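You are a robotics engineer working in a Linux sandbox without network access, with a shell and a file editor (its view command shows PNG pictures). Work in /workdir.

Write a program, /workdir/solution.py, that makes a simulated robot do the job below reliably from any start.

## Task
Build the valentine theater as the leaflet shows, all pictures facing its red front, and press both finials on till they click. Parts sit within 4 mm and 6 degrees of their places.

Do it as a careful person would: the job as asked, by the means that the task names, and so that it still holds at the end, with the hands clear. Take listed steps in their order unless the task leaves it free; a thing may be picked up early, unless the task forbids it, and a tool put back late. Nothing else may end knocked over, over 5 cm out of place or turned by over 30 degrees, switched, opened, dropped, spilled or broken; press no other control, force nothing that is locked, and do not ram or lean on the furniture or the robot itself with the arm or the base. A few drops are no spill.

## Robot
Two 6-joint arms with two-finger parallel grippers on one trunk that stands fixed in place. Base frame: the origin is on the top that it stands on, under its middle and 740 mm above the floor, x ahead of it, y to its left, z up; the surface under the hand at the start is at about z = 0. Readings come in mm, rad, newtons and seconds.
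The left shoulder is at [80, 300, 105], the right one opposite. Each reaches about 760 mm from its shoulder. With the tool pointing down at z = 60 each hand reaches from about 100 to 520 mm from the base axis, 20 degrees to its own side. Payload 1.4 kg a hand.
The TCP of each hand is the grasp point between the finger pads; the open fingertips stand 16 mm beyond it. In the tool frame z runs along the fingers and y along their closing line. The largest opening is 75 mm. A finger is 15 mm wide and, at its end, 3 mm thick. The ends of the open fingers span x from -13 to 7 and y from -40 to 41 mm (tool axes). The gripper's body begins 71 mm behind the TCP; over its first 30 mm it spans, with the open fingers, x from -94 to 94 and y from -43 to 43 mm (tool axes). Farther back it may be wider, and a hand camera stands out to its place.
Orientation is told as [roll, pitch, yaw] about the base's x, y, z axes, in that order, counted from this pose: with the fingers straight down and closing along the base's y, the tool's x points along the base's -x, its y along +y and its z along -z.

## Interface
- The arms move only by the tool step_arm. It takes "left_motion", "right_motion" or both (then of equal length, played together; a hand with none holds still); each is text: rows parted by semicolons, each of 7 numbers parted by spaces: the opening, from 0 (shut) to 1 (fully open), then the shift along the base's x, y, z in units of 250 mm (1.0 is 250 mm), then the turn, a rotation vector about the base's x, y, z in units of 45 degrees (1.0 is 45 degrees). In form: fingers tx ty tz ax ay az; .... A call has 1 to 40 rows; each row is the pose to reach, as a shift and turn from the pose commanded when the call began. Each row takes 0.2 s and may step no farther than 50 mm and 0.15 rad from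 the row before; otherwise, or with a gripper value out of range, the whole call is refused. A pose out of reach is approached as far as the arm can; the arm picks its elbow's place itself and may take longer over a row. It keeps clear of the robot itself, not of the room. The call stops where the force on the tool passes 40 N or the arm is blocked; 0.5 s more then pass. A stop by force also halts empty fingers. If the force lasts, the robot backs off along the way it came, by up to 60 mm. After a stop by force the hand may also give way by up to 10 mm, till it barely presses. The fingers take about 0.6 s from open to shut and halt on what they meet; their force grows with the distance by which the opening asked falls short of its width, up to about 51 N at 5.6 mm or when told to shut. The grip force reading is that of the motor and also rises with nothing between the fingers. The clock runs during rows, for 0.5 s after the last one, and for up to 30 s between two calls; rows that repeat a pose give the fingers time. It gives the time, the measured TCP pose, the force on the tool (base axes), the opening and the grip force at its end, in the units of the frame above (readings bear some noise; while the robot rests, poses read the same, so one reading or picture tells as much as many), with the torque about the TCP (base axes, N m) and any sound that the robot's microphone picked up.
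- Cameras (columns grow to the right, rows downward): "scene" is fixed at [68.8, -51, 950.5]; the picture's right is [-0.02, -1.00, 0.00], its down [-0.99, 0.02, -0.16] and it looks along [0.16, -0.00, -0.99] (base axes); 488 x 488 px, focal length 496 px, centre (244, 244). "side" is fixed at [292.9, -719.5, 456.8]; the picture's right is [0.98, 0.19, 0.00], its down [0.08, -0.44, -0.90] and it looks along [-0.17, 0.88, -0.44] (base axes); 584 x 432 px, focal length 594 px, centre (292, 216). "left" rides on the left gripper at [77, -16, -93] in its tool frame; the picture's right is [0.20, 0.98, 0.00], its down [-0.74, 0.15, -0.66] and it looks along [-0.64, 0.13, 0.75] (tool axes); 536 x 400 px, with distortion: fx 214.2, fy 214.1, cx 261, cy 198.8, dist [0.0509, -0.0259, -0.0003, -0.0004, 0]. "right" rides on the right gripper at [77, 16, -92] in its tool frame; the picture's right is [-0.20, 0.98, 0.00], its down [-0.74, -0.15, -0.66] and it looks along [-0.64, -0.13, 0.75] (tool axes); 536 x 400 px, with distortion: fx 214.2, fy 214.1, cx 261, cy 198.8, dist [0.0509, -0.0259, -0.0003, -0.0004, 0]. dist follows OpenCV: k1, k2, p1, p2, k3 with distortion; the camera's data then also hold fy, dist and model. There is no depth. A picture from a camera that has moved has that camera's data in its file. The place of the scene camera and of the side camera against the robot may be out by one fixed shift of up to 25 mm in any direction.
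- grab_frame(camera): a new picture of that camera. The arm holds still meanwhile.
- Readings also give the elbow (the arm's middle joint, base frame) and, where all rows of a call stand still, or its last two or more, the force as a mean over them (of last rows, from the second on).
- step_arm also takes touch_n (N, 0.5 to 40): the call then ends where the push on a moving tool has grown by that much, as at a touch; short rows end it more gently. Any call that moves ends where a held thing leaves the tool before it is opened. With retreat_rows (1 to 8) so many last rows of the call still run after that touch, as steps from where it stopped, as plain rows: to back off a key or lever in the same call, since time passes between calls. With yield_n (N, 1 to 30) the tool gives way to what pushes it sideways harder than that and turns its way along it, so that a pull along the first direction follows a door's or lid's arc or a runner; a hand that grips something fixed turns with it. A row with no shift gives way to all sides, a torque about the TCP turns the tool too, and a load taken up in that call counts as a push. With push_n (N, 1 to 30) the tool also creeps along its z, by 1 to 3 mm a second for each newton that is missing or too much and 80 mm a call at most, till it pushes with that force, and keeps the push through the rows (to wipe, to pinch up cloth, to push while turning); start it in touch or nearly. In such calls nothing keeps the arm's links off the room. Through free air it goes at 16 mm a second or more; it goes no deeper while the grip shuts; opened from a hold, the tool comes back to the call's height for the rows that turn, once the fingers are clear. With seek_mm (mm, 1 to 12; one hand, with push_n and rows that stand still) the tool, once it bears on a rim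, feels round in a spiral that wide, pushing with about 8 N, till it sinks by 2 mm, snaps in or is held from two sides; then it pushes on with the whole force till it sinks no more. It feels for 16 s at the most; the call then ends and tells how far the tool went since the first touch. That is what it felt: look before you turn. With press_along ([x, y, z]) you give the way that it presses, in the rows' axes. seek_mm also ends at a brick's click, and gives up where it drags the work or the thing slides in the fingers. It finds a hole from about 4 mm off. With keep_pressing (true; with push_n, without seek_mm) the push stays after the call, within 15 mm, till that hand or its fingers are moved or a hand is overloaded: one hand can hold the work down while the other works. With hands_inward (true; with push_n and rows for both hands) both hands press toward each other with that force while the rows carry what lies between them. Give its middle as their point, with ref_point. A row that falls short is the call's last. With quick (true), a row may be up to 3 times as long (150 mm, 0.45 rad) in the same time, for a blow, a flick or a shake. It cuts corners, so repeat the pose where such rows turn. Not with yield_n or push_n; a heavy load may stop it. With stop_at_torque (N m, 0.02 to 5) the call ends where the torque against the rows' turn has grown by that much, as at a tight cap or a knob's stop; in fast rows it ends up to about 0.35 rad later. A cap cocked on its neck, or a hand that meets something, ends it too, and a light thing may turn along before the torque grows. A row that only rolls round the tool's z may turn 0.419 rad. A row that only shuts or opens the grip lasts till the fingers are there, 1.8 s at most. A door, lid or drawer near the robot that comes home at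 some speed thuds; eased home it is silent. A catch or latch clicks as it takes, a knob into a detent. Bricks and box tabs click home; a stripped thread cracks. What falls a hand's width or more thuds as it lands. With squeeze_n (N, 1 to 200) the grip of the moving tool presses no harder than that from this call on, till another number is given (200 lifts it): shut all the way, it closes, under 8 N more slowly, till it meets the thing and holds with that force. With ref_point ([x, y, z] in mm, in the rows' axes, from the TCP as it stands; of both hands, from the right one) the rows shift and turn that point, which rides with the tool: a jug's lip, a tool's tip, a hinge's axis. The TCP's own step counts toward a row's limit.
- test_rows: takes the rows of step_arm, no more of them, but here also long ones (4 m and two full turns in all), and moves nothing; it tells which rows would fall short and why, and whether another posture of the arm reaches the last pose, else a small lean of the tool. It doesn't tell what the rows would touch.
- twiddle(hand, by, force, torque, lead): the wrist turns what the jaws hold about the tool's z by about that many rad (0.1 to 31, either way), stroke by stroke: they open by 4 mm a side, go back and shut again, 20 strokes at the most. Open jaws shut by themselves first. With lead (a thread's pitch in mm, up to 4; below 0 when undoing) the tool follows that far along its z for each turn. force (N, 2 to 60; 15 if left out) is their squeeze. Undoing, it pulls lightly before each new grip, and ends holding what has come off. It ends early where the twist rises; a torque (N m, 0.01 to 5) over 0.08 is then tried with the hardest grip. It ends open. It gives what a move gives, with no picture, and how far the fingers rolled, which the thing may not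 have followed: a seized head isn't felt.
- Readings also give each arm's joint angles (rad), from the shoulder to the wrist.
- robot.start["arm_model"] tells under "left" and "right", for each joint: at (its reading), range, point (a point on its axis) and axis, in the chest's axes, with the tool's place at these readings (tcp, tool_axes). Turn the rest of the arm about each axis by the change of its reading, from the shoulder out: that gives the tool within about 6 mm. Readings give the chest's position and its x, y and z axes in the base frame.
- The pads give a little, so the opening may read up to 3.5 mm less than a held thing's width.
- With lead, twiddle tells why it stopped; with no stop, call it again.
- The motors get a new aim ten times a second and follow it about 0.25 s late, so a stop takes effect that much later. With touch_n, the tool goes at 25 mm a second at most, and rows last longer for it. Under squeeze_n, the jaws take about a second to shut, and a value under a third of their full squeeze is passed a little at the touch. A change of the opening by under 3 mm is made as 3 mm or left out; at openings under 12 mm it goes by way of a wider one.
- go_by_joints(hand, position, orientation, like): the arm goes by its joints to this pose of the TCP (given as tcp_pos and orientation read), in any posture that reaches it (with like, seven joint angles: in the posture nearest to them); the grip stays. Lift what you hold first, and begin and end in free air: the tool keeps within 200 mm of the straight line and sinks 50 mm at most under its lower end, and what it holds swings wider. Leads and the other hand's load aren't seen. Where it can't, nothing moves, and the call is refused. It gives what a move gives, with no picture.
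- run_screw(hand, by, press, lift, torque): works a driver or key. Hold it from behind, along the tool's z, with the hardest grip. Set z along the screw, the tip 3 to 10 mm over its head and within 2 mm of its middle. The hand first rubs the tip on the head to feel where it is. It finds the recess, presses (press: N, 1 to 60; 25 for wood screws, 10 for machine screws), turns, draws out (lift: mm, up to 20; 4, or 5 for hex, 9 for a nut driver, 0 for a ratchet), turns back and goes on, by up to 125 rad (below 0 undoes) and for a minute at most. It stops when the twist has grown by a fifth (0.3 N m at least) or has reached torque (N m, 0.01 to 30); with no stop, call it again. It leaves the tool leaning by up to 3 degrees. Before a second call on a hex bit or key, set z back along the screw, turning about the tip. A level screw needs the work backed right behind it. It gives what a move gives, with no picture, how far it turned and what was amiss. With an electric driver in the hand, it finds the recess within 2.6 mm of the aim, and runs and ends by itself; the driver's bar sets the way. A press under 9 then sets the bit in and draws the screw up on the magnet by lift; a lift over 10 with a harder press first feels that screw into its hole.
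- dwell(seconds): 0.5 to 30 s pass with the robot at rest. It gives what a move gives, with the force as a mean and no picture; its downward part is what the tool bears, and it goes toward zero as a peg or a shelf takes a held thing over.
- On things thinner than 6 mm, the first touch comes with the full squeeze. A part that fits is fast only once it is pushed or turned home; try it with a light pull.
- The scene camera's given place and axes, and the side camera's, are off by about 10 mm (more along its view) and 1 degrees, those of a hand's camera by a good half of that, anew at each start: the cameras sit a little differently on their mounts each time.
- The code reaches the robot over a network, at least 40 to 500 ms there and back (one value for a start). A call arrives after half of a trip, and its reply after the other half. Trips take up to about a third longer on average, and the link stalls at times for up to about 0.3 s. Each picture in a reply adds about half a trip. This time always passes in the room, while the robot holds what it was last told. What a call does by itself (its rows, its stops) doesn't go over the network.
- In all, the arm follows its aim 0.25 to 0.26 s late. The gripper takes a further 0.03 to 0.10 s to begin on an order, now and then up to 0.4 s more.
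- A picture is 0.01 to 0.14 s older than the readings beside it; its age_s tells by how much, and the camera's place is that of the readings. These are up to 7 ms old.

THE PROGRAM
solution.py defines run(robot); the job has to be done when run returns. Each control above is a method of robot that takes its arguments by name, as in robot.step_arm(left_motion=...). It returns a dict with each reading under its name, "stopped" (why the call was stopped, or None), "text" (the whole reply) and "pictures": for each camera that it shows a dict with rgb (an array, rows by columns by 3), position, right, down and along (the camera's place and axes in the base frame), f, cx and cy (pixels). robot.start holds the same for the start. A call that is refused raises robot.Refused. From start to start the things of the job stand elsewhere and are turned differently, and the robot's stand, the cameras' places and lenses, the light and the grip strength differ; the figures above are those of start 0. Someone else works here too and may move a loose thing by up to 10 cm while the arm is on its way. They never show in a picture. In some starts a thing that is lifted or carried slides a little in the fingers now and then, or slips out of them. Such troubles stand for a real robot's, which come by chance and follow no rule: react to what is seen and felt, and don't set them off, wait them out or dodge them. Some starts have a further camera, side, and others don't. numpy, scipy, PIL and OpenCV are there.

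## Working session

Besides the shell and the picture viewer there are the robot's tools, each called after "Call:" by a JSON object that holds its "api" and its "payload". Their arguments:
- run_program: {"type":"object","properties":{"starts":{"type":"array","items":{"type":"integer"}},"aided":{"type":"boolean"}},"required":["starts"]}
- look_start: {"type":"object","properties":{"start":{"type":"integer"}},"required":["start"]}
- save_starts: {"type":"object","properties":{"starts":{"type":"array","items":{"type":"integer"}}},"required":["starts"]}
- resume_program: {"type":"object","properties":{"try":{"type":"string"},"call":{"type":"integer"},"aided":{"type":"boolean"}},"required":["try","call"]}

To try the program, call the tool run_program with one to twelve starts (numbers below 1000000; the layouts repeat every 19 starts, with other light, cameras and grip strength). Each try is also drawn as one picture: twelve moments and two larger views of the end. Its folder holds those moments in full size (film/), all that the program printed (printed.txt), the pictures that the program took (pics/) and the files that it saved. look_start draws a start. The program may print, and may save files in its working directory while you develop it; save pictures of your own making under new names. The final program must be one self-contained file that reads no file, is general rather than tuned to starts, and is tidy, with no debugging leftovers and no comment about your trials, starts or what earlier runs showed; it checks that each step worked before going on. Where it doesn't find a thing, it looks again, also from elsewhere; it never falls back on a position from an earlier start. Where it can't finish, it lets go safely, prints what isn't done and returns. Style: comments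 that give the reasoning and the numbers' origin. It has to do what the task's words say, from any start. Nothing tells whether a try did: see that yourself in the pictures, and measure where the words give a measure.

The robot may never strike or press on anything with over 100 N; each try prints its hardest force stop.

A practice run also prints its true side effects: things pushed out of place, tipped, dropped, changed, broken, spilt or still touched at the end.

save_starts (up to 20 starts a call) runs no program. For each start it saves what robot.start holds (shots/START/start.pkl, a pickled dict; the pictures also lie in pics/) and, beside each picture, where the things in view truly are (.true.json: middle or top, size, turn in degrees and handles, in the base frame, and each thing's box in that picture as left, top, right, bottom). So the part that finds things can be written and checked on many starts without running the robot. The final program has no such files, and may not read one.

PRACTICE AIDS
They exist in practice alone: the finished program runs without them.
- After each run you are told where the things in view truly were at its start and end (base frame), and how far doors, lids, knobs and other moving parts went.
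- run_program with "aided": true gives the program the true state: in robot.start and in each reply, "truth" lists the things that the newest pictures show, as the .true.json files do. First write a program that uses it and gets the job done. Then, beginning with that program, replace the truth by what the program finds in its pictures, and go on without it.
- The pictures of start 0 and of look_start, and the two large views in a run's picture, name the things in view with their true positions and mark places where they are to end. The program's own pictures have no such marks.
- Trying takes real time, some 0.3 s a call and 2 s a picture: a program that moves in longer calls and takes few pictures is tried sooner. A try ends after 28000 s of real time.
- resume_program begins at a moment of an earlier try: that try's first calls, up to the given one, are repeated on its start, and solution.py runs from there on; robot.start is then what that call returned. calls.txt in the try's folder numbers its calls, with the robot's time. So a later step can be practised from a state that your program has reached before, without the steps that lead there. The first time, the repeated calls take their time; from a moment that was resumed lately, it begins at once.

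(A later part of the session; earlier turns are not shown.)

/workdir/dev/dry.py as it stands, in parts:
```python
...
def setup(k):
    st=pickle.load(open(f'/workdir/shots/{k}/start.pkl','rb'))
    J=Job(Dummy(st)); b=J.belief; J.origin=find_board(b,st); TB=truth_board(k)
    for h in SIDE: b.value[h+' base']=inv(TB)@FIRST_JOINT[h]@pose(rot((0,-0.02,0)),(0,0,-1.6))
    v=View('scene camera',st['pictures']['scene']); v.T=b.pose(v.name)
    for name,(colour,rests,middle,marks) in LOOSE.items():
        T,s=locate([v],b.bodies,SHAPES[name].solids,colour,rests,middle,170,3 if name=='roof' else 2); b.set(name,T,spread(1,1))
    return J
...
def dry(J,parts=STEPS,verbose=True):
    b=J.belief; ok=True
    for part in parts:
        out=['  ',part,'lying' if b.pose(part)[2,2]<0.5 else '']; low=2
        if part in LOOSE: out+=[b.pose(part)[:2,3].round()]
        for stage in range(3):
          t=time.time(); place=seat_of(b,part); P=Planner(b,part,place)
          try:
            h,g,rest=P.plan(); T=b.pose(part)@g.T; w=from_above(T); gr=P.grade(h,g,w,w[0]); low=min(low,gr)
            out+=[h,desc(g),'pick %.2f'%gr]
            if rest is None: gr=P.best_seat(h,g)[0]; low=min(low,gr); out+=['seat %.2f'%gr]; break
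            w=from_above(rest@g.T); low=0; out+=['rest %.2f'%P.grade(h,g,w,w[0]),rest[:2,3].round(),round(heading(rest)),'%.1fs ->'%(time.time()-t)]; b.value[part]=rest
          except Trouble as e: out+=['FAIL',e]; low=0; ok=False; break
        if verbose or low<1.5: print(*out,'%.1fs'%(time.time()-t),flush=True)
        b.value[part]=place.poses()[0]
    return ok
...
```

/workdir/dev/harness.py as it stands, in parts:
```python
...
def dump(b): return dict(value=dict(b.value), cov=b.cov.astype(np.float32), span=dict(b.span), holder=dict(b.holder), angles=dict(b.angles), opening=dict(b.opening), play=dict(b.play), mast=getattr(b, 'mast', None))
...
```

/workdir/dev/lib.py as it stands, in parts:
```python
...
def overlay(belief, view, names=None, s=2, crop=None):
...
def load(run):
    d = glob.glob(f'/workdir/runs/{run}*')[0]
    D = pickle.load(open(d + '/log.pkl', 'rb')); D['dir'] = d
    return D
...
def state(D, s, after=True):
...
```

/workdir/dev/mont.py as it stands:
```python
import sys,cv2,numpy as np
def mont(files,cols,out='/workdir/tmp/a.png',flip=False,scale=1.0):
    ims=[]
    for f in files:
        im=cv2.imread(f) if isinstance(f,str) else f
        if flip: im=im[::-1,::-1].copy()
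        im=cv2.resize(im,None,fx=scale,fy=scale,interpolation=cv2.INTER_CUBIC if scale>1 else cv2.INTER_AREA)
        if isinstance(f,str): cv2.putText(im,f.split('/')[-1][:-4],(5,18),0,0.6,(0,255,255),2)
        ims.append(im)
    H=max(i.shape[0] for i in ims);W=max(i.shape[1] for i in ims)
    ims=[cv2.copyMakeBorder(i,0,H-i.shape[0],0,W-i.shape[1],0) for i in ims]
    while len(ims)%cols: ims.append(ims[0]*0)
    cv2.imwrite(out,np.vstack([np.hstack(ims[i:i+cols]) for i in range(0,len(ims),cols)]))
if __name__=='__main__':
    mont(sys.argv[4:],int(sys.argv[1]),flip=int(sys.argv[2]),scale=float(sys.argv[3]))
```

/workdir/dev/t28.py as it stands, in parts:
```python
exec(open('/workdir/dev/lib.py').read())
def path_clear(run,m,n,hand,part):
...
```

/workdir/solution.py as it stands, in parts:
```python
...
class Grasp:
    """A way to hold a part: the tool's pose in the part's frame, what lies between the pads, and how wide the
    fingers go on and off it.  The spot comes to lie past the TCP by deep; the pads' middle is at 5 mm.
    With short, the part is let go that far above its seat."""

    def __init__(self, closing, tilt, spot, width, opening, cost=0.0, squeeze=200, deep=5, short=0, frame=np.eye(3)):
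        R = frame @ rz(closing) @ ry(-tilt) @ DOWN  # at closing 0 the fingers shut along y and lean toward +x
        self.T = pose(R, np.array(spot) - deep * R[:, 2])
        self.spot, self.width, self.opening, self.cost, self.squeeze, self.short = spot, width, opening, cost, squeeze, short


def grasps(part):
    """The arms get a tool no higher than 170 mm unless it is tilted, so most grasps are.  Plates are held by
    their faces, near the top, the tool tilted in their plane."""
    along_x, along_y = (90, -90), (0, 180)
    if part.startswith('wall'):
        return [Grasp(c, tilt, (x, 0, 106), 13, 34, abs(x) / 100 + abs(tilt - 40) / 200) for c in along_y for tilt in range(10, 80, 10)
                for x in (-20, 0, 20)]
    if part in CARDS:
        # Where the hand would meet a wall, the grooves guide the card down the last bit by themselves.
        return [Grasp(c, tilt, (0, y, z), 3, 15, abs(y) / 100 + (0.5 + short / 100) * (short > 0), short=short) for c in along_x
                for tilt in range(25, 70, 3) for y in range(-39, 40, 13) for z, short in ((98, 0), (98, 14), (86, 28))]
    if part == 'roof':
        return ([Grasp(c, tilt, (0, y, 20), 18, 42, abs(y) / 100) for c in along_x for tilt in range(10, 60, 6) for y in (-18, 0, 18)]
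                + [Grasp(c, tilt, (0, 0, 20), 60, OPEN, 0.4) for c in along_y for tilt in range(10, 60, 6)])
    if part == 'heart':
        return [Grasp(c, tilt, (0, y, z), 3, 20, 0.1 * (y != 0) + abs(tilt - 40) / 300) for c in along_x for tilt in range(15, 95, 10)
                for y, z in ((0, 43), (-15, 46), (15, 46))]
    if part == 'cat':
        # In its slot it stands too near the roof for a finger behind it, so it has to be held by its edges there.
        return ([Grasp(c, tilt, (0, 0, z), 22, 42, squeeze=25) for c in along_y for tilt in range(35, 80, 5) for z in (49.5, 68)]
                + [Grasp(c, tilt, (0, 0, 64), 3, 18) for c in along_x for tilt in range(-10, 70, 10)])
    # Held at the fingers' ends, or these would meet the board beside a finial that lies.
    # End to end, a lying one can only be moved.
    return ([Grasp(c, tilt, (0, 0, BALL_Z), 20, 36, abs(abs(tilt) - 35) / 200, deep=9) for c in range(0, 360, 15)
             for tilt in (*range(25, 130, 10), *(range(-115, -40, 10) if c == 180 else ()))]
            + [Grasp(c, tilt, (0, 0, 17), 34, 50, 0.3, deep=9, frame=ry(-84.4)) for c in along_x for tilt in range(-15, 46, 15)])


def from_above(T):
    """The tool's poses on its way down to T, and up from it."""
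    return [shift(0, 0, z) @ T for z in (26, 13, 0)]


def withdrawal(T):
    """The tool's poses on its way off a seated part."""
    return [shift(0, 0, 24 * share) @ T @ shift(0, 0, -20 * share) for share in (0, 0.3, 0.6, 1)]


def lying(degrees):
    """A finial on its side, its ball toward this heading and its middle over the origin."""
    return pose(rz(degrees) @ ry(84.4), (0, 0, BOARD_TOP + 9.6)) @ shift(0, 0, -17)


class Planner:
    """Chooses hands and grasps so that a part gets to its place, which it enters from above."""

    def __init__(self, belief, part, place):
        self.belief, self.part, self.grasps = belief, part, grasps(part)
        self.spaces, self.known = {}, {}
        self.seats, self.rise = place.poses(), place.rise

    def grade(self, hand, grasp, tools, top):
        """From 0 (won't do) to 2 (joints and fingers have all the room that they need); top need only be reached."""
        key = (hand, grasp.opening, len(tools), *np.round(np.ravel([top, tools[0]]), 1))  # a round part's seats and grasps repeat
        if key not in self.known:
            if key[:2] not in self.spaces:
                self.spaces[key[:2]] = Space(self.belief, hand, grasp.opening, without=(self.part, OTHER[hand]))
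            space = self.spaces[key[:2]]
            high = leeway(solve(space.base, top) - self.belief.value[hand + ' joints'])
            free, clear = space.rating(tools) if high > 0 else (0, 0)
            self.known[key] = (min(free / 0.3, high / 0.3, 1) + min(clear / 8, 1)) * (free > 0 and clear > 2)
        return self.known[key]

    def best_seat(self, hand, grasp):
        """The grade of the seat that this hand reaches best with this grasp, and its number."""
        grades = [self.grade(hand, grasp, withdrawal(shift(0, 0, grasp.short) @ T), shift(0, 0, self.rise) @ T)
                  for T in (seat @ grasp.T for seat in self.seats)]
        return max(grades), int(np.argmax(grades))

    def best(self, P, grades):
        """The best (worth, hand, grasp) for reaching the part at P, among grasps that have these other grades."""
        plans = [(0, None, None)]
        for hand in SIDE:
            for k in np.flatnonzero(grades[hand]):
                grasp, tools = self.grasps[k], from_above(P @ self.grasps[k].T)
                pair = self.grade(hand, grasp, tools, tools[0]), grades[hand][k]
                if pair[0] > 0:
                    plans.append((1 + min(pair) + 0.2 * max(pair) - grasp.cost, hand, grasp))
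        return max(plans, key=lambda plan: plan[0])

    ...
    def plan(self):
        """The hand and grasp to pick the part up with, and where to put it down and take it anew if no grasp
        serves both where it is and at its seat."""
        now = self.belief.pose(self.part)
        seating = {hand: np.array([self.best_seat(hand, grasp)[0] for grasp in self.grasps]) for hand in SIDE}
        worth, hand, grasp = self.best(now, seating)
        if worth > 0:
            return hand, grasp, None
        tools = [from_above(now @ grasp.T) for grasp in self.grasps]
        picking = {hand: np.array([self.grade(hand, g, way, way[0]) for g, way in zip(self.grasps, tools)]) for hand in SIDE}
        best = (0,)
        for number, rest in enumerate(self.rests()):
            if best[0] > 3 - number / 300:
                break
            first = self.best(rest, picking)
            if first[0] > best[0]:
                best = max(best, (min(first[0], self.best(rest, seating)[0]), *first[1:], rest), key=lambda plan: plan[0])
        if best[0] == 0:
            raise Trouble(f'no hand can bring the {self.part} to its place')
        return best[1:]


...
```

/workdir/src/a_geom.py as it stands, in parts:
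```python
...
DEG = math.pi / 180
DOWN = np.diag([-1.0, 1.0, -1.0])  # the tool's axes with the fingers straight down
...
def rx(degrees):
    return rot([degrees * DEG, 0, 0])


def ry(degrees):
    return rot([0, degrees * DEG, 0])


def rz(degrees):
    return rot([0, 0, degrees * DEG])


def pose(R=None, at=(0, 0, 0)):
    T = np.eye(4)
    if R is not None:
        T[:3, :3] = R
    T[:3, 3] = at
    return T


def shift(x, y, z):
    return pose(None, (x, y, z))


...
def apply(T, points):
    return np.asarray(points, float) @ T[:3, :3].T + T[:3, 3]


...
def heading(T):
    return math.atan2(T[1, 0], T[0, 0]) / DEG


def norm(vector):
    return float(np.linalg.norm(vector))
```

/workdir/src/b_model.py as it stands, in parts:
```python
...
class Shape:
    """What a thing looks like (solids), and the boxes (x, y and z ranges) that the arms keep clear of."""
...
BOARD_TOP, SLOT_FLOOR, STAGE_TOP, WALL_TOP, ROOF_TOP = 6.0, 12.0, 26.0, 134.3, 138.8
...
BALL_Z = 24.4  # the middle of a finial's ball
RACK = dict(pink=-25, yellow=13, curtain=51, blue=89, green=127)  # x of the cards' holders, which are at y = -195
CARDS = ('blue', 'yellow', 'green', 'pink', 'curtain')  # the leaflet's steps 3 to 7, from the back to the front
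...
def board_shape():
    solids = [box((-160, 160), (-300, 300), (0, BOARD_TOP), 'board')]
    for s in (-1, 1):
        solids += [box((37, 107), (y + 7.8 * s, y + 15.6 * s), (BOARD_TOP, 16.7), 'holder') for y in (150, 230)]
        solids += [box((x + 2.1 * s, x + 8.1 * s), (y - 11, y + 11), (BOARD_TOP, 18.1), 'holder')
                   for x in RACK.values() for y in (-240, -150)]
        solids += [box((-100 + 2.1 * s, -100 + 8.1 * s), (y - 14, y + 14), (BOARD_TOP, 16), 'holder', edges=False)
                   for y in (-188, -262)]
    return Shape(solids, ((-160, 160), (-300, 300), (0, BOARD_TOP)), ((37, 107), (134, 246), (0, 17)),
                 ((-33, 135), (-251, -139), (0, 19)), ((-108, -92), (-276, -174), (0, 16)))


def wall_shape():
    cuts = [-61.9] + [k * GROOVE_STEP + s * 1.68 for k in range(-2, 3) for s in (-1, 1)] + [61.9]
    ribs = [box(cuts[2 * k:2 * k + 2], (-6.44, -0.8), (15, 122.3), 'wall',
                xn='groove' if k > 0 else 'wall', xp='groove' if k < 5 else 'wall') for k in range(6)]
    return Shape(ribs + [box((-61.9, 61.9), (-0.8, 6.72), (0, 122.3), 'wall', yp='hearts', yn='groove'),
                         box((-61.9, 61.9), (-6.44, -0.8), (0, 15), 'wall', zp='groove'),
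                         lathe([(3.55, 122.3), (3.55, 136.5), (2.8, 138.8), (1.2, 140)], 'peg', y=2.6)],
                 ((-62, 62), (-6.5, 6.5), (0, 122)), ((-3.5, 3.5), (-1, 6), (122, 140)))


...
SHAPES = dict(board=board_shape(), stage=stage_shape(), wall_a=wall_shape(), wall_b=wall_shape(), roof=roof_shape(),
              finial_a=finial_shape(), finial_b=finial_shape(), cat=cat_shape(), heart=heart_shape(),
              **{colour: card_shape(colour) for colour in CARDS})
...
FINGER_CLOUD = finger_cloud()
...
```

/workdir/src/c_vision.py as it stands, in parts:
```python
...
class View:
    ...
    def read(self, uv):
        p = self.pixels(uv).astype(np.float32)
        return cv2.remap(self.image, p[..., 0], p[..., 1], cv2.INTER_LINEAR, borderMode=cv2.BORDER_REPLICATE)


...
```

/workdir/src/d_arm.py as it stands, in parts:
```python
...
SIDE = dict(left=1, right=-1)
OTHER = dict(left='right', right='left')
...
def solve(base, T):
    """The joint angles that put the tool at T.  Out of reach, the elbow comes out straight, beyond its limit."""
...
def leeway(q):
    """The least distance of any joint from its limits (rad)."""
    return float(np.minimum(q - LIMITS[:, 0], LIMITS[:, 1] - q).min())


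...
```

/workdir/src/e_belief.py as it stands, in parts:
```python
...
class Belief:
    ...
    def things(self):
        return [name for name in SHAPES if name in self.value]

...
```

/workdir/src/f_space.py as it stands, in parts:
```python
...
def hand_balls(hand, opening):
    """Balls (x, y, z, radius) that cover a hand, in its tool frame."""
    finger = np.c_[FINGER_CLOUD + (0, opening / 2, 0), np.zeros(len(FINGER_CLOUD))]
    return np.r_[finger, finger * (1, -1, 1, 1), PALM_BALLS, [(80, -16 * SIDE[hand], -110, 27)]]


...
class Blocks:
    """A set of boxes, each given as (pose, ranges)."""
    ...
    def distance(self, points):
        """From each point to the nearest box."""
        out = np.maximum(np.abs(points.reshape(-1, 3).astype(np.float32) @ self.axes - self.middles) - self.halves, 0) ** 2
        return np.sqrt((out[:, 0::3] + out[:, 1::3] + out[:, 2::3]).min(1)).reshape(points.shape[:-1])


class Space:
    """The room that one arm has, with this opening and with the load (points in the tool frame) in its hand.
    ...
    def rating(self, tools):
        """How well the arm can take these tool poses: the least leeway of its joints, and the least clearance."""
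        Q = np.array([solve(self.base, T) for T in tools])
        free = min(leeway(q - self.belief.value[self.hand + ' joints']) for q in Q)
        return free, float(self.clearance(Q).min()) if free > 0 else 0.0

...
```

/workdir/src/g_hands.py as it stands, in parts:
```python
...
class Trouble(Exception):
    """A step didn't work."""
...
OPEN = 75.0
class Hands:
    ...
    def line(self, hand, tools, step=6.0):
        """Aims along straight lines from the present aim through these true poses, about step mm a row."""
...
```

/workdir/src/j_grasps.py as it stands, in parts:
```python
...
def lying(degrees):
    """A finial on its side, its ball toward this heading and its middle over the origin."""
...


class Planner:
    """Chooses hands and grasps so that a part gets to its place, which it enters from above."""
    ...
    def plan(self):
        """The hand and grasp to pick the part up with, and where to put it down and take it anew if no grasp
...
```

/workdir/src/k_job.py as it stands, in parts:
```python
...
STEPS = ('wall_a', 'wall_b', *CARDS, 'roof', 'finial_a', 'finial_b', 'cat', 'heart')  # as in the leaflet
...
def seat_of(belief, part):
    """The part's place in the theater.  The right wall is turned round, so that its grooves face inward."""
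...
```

```bash
cd /workdir && awk '/PLAN finial_a/{f++} /PLAN cat/{f=0} f>=2' runs/012_start9/said.txt | cut -c1-175 | sed 's/  */ /g' | grep -v " at \| press " | head -40; cat > dev/zoom.py <<'EOF'
exec(open('/workdir/dev/lib.py').read())
# zoom.py run part radius scale cols n... : overlays round a part
D=load(sys.argv[1]); ims=[]; part=sys.argv[2]
for n in map(int,sys.argv[6:]):
    s=[s for s in D['states'] if s['n']+D.get('first',0)==n][int(os.environ.get('K',0))]
    b,vs=state(D,s)
    for v in vs:
        if v.name[0] not in os.environ.get('CAM','lrs'): continue
        c=apply(b.pose(part),SHAPES[part].cloud.mean(0))
        im=overlay(b,v,s=float(sys.argv[4]),crop=(c,float(sys.argv[3]))); cv2.putText(im,'%d %s'%(n,v.name[:5]),(3,16),0,0.6,(0,255,255),2); ims.append(im)
mont(ims,int(sys.argv[5]))
EOF
python3 dev/zoom.py 012_start9 finial_a 36 4 5 432 435 439 444 $(grep "hover\|approach\|lifted" runs/012_start9/said.txt | awk -F'[][]' '$2>446 && $2<490{print $2}' | tr '\n' ' ')
```

```text
[430] PLAN finial_a right hd180 t85 at(0, 0, 24.4) (array([ -66.08, -136.77]), 171)
[432] approach finial_a [ 0.21 35. ] [ 0.07 -0.13 -0. -0. 0. -0.19]
[435] approach finial_a [ 0.2 34. ] [-0.15 0.14 -0.01 0. -0.01 -0.57]
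[437] width 19.4 58.0 [-0.2, 0.0, 0.6] [ 0.14 -0.42 0.8 0.2 0.41 0.24]
[439] lifted 14 [ 0.25 20. ] [-0.31 0.01 -0.48 0. -0.13 -0.18] 19.4
[439] bring 1.5 0
[441] mark finial_a over
[444] hover (0, 0, 0) [ 0.5 37. ] moved [-0.14 0. -0.39 -0.02 0.47 -0.04] off [-0.59 -0.58 21.75 0.14 0.49 0.05]
[454] feel [(10.4, -0.8), (10.0, -0.5), (8.6, -0.7), (7.1, -0.2), (5.7, 0.7), (4.7, -0.6)] max 0.7 [ 0.66 -0.31 4.66 0.08 -0.27 -0.18]
[459] feel [(3.5, 0.9), (2.1, 0.7), (0.6, -0.5), (-0.2, 0.3), (-0.5, 8.7)] max 8.7 [-0.5 -1. -0.49 0.06 -0.02 0.21]
[464] left finial_a [ 0.42 60. ] [-0.61 -1.89 -0.1 0. 0.02 0.72]
[467] mark finial_a
[467] PLAN finial_a right hd0 t65 at(0, 0, 24.4) None
[470] approach finial_a [ 0.51 30. ] [-0.04 0.28 0.04 -0. 0.01 -0.17]
[474] approach finial_a [ 0.51 30. ] [-0.01 0.06 -0.01 -0. -0. -0.08]
[476] width 19.4 56.4 [-0.2, -0.9, 0.9] [ 0.1 0.08 0.53 -0.26 -0.14 -0.12]
[478] lifted 14 [ 0.57 27. ] [-0.15 -0.29 0.41 0.13 -0.22 -0.12] 19.1
[478] bring 2 0
[481] mark finial_a over
[484] hover (0, 0, 0) [ 0.55 56. ] moved [ 0.42 0.16 -0.58 -0.06 -0.19 0.27] off [ 0.16 -0.28 21.68 0.27 -0.15 -0.05]
[494] feel [(12.1, 0.5), (12.0, -0.6), (10.7, -0.7), (8.7, -0.6), (7.6, -0.7), (7.6, 0.2)] max 0.5 [ 0.6 0.17 7.6 -0.06 -0.16 -0.12]
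[499] feel [(5.4, -0.6), (3.7, -0.6), (3.9, -0.8), (2.9, 1.8), (2.6, 1.2)] max 1.8 [ 1.67 0.46 2.64 0.23 -0.49 -0.17]
[505] heard heard snap
[506] eased [ 2.24 -1.21 1.46 -0.5 -0.8 -0.3 ] [-0.6 -2.1 -1.2]
[510] left finial_a [ 0.39 60. ] [ 0.18 -0.03 0.75 -0.02 0.04 -0.1 ]
[510] cpu 80
[513] mark finial_b
[513] PLAN finial_b left hd0 t35 at(0, 0, 24.4) None
[515] approach finial_b [ 0.73 40. ] [-0.06 -0.04 -0.01 0. 0. 0.56]
[519] approach finial_b [ 0.76 39. ] [ 0.01 -0.07 -0.01 -0. 0. 0.66]
[522] width 18.7 56.9 [-0.1, 0.6, 0.4] [-0.49 0.64 -0.31 -0.07 0.06 0.09]
[524] lifted 10 [ 0.53 28. ] [ 0.21 0.38 -0.06 -0.13 0.27 0.01] 18.7
[524] bring 2 19
[527] mark finial_b over
[530] hover (0, 0, 0) [ 0.63 51. ] moved [ 0.11 0.08 0.19 -0.03 0.59 -0.03] off [ 0.35 0.74 21.32 0.43 0.36 0.14]
[540] feel [(13.2, -1.7), (12.0, -1.1), (9.9, -0.3), (9.5, -0.9), (7.6, -0.7), (7.3, -0.3)] max -0.3 [-0.15 -0.04 7.31 0.16 -0.24 -0.2 ]
[545] feel [(5.8, -1.4), (4.9, -0.5), (3.1, -0.8), (2.9, -0.9), (2.2, 0.9)] max 0.9 [ 0.86 0.05 2.21 0.08 -0.35 -0.25]
[551] heard heard snap
[552] eased [ 0.56 -0.73 1.5 -0.32 -0.24 -0.45] [ 1.6 -1.9 0.8]
[556] left finial_b [ 0.55 62. ] [ 0.23 -0.3 0.75 0.1 0.03 0.02]
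```

View /workdir/tmp/a.png

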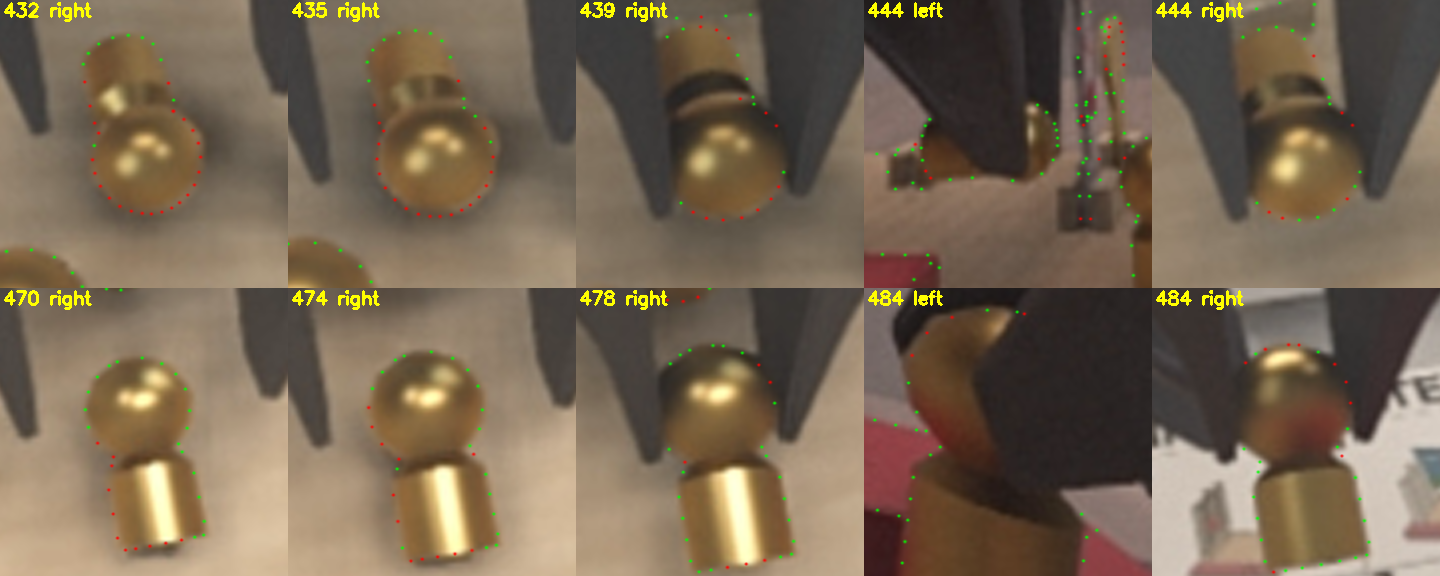

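```bash
cd /workdir && python3 - <<'EOF'
p='src/b_model.py'; s=open(p).read()
old=s[s.index("    return Shape(solids, ((-160, 160), (-300, 300), (0, BOARD_TOP))"):s.index("def wall_shape")]
s=s.replace(old,'''    holders = [((37, 107), (y - 16, y + 16), (0, 17)) for y in (150, 230)] + [((-108, -92), (y - 14, y + 14), (0, 16)) for y in (-188, -262)]
    holders += [((x - 8, x + 8), (y - 11, y + 11), (0, 18)) for x in RACK.values() for y in (-240, -150)]
    return Shape(solids, ((-160, 160), (-300, 300), (0, BOARD_TOP)), *holders)


''')
open(p,'w').write(s)
EOF
cat > dev/mc.py <<'EOF'
__name__='x'
exec(open('/workdir/dev/dry.py').read())
# mc.py seed count : a finial lying anywhere near its place, the theater built up to the roof
rng=np.random.default_rng(int(sys.argv[1])); res=[]
jobs={k:setup(k) for k in (0,2,3,4,5,6,8,9)}
for k,J in jobs.items():
    b=J.belief
    for p in STEPS[:8]: b.value[p]=seat_of(b,p).poses()[0]
for i in range(int(sys.argv[2])):
    k=list(jobs)[i%len(jobs)]; J=jobs[k]; b=J.belief
    part=('finial_a','finial_b')[rng.random()<0.3]
    b.value['finial_a']=shift(-75,-125,6) if part=='finial_a' else seat_of(b,'finial_a').poses()[0]; b.value['finial_b']=shift(-127,-125,6)
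    others = Blocks([(b.pose(name), ranges) for name in b.things() if name not in ('room', 'board', part) for ranges in SHAPES[name].boxes] + [(np.eye(4), ranges) for ranges in SHAPES['board'].boxes[1:]])
    while True:
        xy=b.value[part][:2,3]+rng.uniform(-130,130,2); T=shift(*xy,0 if xy[0]>-160 else -6)@lying(rng.uniform(0,360))
        if norm(xy-b.value[part][:2,3])<130 and abs(xy[0]+160)>8 and (others.distance(apply(T,[(0,0,24.4),(0,0,3),(0,0,10)]))>(10,8,8)).all(): break
    b.value[part]=T; t=time.time()
    try:
        h,g,rest=Planner(b,part,seat_of(b,part)).plan(); r='direct' if rest is None else 'rest'
    except Trouble: r='FAIL'
    res.append((k,part,xy,heading(T@pose(ry(-90))),r,time.time()-t))
pickle.dump(res,open(f'/workdir/tmp/mc{sys.argv[1]}.pkl','wb'))
EOF
cat > dev/mcplot.py <<'EOF'
exec(open('/workdir/dev/lib.py').read())
import collections
res=sum((pickle.load(open(f'/workdir/tmp/mc{k}.pkl','rb')) for k in sys.argv[1:]),[])
print(collections.Counter(r[4] for r in res),'mean time %.1f max %.1f'%(np.mean([r[5] for r in res]),max(r[5] for r in res)), collections.Counter(r[0] for r in res if r[4]=='FAIL'))
im=np.full((760,680,3),255,np.uint8); P=lambda x,y:(int((40-y)*2),int((100-x)*2))
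for xs,ys,_ in [*SHAPES['board'].boxes,*SHAPES['stage'].boxes]: cv2.rectangle(im,P(xs[0],ys[0]),P(xs[1],ys[1]),(0,0,0))
for k,part,xy,h,r,t in res:
    d=np.array([math.cos(h*DEG),math.sin(h*DEG)]); col=dict(direct=(0,170,0),rest=(255,120,0),FAIL=(0,0,255)).get(r,(200,0,200))
    cv2.line(im,P(*(xy-17*d)),P(*(xy+7*d)),col,1+(r=='FAIL')); cv2.circle(im,P(*(xy+7*d)),4,col,-1)
    if r=='FAIL': cv2.putText(im,str(k)+part[-1],P(*(xy+(0,-6))),0,0.45,col)
cv2.imwrite('/workdir/tmp/a.png',im)
EOF
export OMP_NUM_THREADS=1; (python3 dev/mc.py 1 80 & python3 dev/mc.py 2 80; wait) && python3 dev/mcplot.py 1 2
```

```text
Counter({'direct': 68, 'FAIL': 59, 'rest': 33}) mean time 1.0 max 1.8 Counter({0: 12, 8: 10, 6: 9, 3: 7, 2: 6, 9: 5, 5: 5, 4: 5})
```

View /workdir/tmp/a.png

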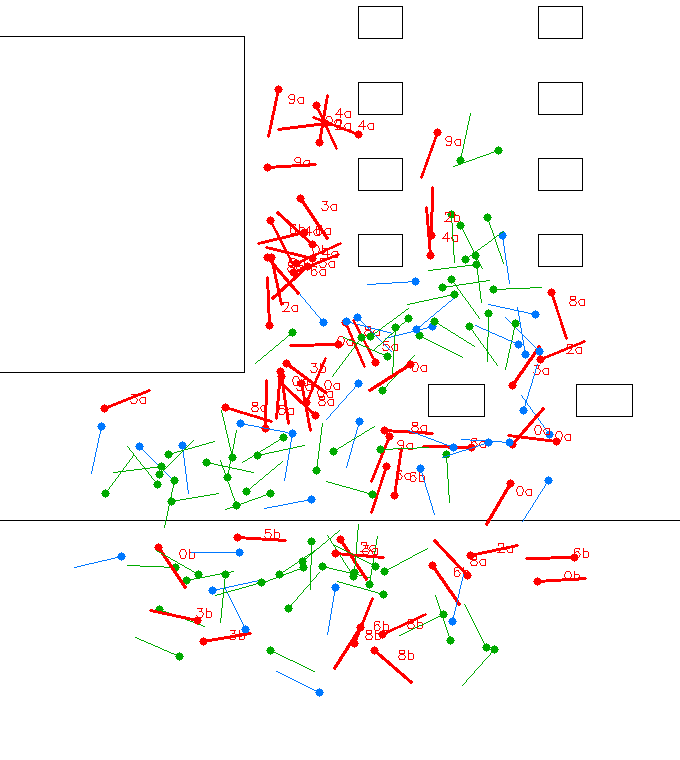

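```bash
cd /workdir && cat > src/j_grasps.py <<'EOF'

# ---------------------------------------------------------------- how to hold each part

LYING = 84.4  # a finial's tilt on its side, from its ball's and its foot's radius


def slant(closing, tilt, roll=0):
    """The tool's axes.  At closing 0 the fingers shut along y; tilt leans them toward +x, roll toward +y."""
    return rz(closing) @ ry(-tilt) @ rx(roll) @ DOWN


class Grasp:
    """A way to hold a part: the tool's pose in the part's frame, what lies between the pads, and how wide the
    fingers go on and off it.  The spot comes to lie past the TCP by deep; the pads' middle is at 5 mm.
    With short, the part is let go that far above its seat.  A rough grasp only serves to move it elsewhere."""

    def __init__(self, R, spot, width, opening, cost=0.0, squeeze=200, deep=5, short=0, rough=False):
        self.T = pose(R, np.array(spot) - deep * R[:, 2])
        self.spot, self.width, self.opening, self.cost = spot, width, opening, cost
        self.squeeze, self.short, self.rough = squeeze, short, rough


def grasps(part):
    """The arms get a tool no higher than 170 mm unless it is tilted, so most grasps are.  Plates are held by
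    their faces, near the top, the tool tilted in their plane."""
    along_x, along_y = (90, -90), (0, 180)
    if part.startswith('wall'):
        return [Grasp(slant(c, tilt), (x, 0, 106), 13, 34, abs(x) / 100 + abs(tilt - 40) / 200) for c in along_y
                for tilt in range(10, 80, 10) for x in (-20, 0, 20)]
    if part in CARDS:
        # Where the hand would meet a wall, the grooves guide the card down the last bit by themselves.
        return [Grasp(slant(c, tilt), (0, y, z), 3, 15, abs(y) / 100 + (0.5 + short / 100) * (short > 0), short=short) for c in along_x
                for tilt in range(25, 70, 3) for y in range(-39, 40, 13) for z, short in ((98, 0), (98, 14), (86, 28))]
    if part == 'roof':
        return ([Grasp(slant(c, tilt), (0, y, 20), 18, 42, abs(y) / 100) for c in along_x for tilt in range(10, 60, 6) for y in (-18, 0, 18)]
                + [Grasp(slant(c, tilt), (0, 0, 20), 60, OPEN, 0.4) for c in along_y for tilt in range(10, 60, 6)])
    if part == 'heart':
        return [Grasp(slant(c, tilt), (0, y, z), 3, 20, 0.1 * (y != 0) + abs(tilt - 40) / 300) for c in along_x
                for tilt in range(15, 95, 10) for y, z in ((0, 43), (-15, 46), (15, 46))]
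    if part == 'cat':
        # In its slot it stands too near the roof for a finger behind it, so it has to be held by its edges there.
        return ([Grasp(slant(c, tilt), (0, 0, z), 22, 42, squeeze=25) for c in along_y for tilt in range(35, 80, 5) for z in (49.5, 68)]
                + [Grasp(slant(c, tilt), (0, 0, 64), 3, 18) for c in along_x for tilt in range(-10, 70, 10)])
    # A finial is held at the fingers' ends, or these would meet the board beside one that lies.  Where there is
    # little room, a lying one is taken askew, which turns it a bit, or from end to end.
    ball, tilts = (0, 0, BALL_Z), (-15, 0, 12, 24, 36)
    return ([Grasp(slant(c, tilt), ball, 20, 36, abs(abs(tilt) - 35) / 200, deep=9) for c in range(0, 360, 15) for tilt in range(25, 130, 10)]
            + [Grasp(ry(-LYING) @ slant(c + askew, tilt, roll), ball, 20, 29 + abs(askew) / 5, (abs(askew) + abs(roll)) / 100,
                     deep=9 + abs(tilt) / 15 + abs(roll) / 5, rough=True)
               for c in along_y for askew in range(-45, 46, 15) for tilt in tilts for roll in ((-12, 0, 12) if abs(tilt) < 13 else (0,))]
            + [Grasp(ry(-LYING) @ slant(c + askew, tilt), (0, 0, 17), 34, 45, 0.4 + abs(askew) / 50, deep=9 + abs(tilt) / 15, rough=True)
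               for c in along_x for askew in (-12, 0, 12) for tilt in tilts])


def from_above(T):
    """The tool's poses on its way down to T, and up from it."""
    return [shift(0, 0, z) @ T for z in (26, 13, 0)]


def withdrawal(T):
    """The tool's poses on its way off a seated part."""
    return [shift(0, 0, 24 * share) @ T @ shift(0, 0, -20 * share) for share in (0, 0.3, 0.6, 1)]


def lying(degrees):
    """A finial on its side, its ball toward this heading and its middle over the origin."""
    return pose(rz(degrees) @ ry(LYING), (0, 0, BOARD_TOP + 9.6)) @ shift(0, 0, -17)


def off_board(point):
    """How far a point lies beyond the board's edge; below 0 on the board."""
    return float((np.abs(point[:2]) - (160, 300)).max())


class Planner:
    """Chooses hands and grasps so that a part gets to its place, which it enters from above."""
    FORK = 10  # the opening for pushing: two points of touch steer better than one

    def __init__(self, belief, part, place):
        self.belief, self.part, self.grasps = belief, part, grasps(part)
        self.spaces, self.known = {}, {}
        self.seats, self.rise = place.poses(), place.rise
        self.others = Blocks([(belief.pose(name), ranges) for name in belief.things() if name != part
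                              for ranges in SHAPES[name].boxes[name in ('room', 'board'):]])  # all but the ground

    def grade(self, hand, opening, tools, top):
        """From 0 (won't do) to 2 (joints and fingers have all the room that they need); top need only be reached."""
        key = (hand, opening, len(tools), *np.round(np.ravel([top, tools[0]]), 1))  # a round part's seats and grasps repeat
        if key not in self.known:
            if key[:2] not in self.spaces:
                self.spaces[key[:2]] = Space(self.belief, hand, opening, without=(self.part, OTHER[hand]))
            space = self.spaces[key[:2]]
            high = leeway(solve(space.base, top) - self.belief.value[hand + ' joints'])
            free, clear = space.rating(tools) if high > 0 else (0, 0)
            self.known[key] = (min(free / 0.3, high / 0.3, 1) + min(clear / 8, 1)) * (free > 0 and clear > 1.5)
        return self.known[key]

    def best_seat(self, hand, grasp):
        """The grade of the seat that this hand reaches best with this grasp, and its number."""
        grades = [self.grade(hand, grasp.opening, withdrawal(shift(0, 0, grasp.short) @ T), shift(0, 0, self.rise) @ T)
                  for T in (seat @ grasp.T for seat in self.seats)]
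        return max(grades), int(np.argmax(grades))

    def reach(self, hand, grasp, P):
        """The grade for taking the part at P, or for putting it down there; lower if the hand's camera can't see it."""
        tools = from_above(P @ grasp.T)
        grade = self.grade(hand, grasp.opening, tools, tools[0])
        if grade > 0:
            eye = apply(tools[1], self.belief.value[hand + ' camera'][:3, 3])
            grade *= 0.7 if self.others.distance(np.linspace(eye, apply(P, grasp.spot), 16)[:-2]).min() < 4 else 1
        return grade

    def best(self, P, grades):
        """The best (worth, hand, grasp) for reaching the part at P, among grasps that have these other grades."""
        plans = [(0, None, None)]
        for hand in SIDE:
            for k in np.flatnonzero(grades[hand]):
                pair = self.reach(hand, self.grasps[k], P), grades[hand][k]
                if pair[0] > 0:
                    plans.append((1 + min(pair) + 0.2 * max(pair) - self.grasps[k].cost, hand, self.grasps[k]))
        return max(plans, key=lambda plan: plan[0])

    def rests(self):
        """Other places where the part could be put down for a while.  A finial gets room to roll a little."""
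        rng, now, rolls = self.belief.rng, self.belief.pose(self.part), self.part.startswith('finial')
        if self.part in ('cat', 'heart'):
            yield from (shift(x, y, BOARD_TOP) for x in RACK.values() for y in (-150, -240))
        for _ in range(30000 * self.part.startswith(('wall', 'finial', 'roof'))):
            turn = rng.uniform(0, 360)
            P = shift(*rng.uniform((-150, -290), (150, 290)), 0) @ (lying(turn) if rolls else pose(rz(turn), (0, 0, BOARD_TOP)))
            cloud = apply(P, SHAPES[self.part].cloud)
            if ((np.abs(cloud[:, :2]) < np.subtract((152, 292), 10 * rolls)).all() and norm(P[:2, 3] - now[:2, 3]) < 400
                    and self.others.distance(cloud).min() > 14 + 10 * rolls):
                yield P

    def plan(self):
        """The hand and grasp to pick the part up with, and where to put it down and take it anew if no grasp
        serves both where it is and at its seat.  None if that can't be done either."""
        now = self.belief.pose(self.part)
        seating = {hand: [0 if grasp.rough else self.best_seat(hand, grasp)[0] for grasp in self.grasps] for hand in SIDE}
        worth, hand, grasp = self.best(now, seating)
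        if worth > 0:
            return hand, grasp, None
        picking = {hand: np.array([self.reach(hand, grasp, now) for grasp in self.grasps]) for hand in SIDE}
        best = (0,)
        for number, rest in enumerate(self.rests() if np.any(list(picking.values())) else ()):
            if best[0] > max(0, 3 - number / 300) or number > 1500:
                break
            first = self.best(rest, picking)
            if first[0] > best[0]:
                best = max(best, (min(first[0], self.best(rest, seating)[0]), *first[1:], rest), key=lambda plan: plan[0])
        return best[1:] or None

    def sweep(self):
        """For a finial that can't be taken where it is: a hand, and the tool's poses that push it to more room."""
        rng, P = self.belief.rng, self.belief.pose(self.part)
        cloud, middle = apply(P, SHAPES[self.part].cloud), apply(P, (0, 0, 17))
        middle[2] = 9.6 + BOARD_TOP * (off_board(middle) < 0)
        tips, least, best = hand_balls('left', self.FORK)[:2 * len(FINGER_CLOUD), :3], min(9, self.others.distance(middle[None])[0] - 1), (0,)
        for _ in range(6000):
            way, length = rz(rng.uniform(0, 360))[:, 0], rng.uniform(20, 120)
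            track = middle + np.outer(np.linspace(0, length, 13), way)
            low, high = self.others.distance(track[-1] + np.array([(0, 0, 0), (0, 0, 70)]))
            worth = min(low, 35) + min(high, 100) / 2 - length / 20
            if worth < best[0] or self.others.distance(track).min() < least or off_board(track[-1]) * np.sign(off_board(middle)) < 15:
                continue
            R = slant(rng.uniform(0, 360), rng.uniform(-15, 35), rng.uniform(-35, 35))
            T = pose(R, middle - R @ (0, 0, 10))
            ends = apply(T, tips)
            T = shift(0, 0, middle[2] - 6.6 - ends[:, 2].min()) @ T  # the fingertips 3 mm over the ground
            behind = (cloud @ way).min() - (ends[ends[:, 2] < ends[:, 2].min() + 18] @ way).max()
            tools = from_above(shift(*(behind - 5) * way) @ T) + [shift(*(behind * way + point - middle)) @ T for point in track[1:]]
            tools.append(shift(0, 0, 26) @ shift(*-3 * way) @ tools[-1])
            for hand in SIDE:
                if self.grade(hand, self.FORK, tools, tools[0]) > 0.6:
                    best = worth, hand, tools
        if best[0] == 0:
            raise Trouble(f'no hand can get at the {self.part}')
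        return best[1:]
EOF
python3 - <<'EOF'
p='/workdir/dev/mc.py'; s=open(p).read()
s=s.replace("""        h,g,rest=Planner(b,part,seat_of(b,part)).plan(); r='direct' if rest is None else 'rest'
""","""        P=Planner(b,part,seat_of(b,part)); pl=P.plan()
        if pl is None: h,tools=P.sweep(); r='sweep'; ex=apply(tools[-2],(0,0,10))[:2]
        else: r='direct' if pl[2] is None else 'rest'
""").replace("r,time.time()-t))","r,time.time()-t,ex))").replace("t=time.time()\n","t=time.time(); ex=None\n")
open(p,'w').write(s)
p='/workdir/dev/mcplot.py'; s=open(p).read()
s=s.replace("for k,part,xy,h,r,t in res:","for k,part,xy,h,r,t,ex in res:\n    if ex is not None: cv2.arrowedLine(im,P(*xy),P(*ex),(180,180,180),1,tipLength=0.05)")
open(p,'w').write(s)
p='/workdir/dev/dry.py'; s=open(p).read()
s=s.replace("h,g,rest=P.plan(); T=b.pose(part)@g.T; w=from_above(T); gr=P.grade(h,g,w,w[0])","h,g,rest=P.plan(); gr=P.reach(h,g,b.pose(part))").replace("w=from_above(rest@g.T); low=0; out+=['rest %.2f'%P.grade(h,g,w,w[0])","low=0; out+=['rest %.2f'%P.reach(h,g,rest)").replace("except Trouble as e","except TypeError as e")
open(p,'w').write(s)
EOF
export OMP_NUM_THREADS=1; (python3 dev/mc.py 1 80 & python3 dev/mc.py 2 80; wait) && python3 dev/mcplot.py 1 2
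```

```text
Counter({'rest': 81, 'direct': 65, 'sweep': 10, 'FAIL': 4}) mean time 1.6 max 6.0 Counter({6: 3, 0: 1})
```

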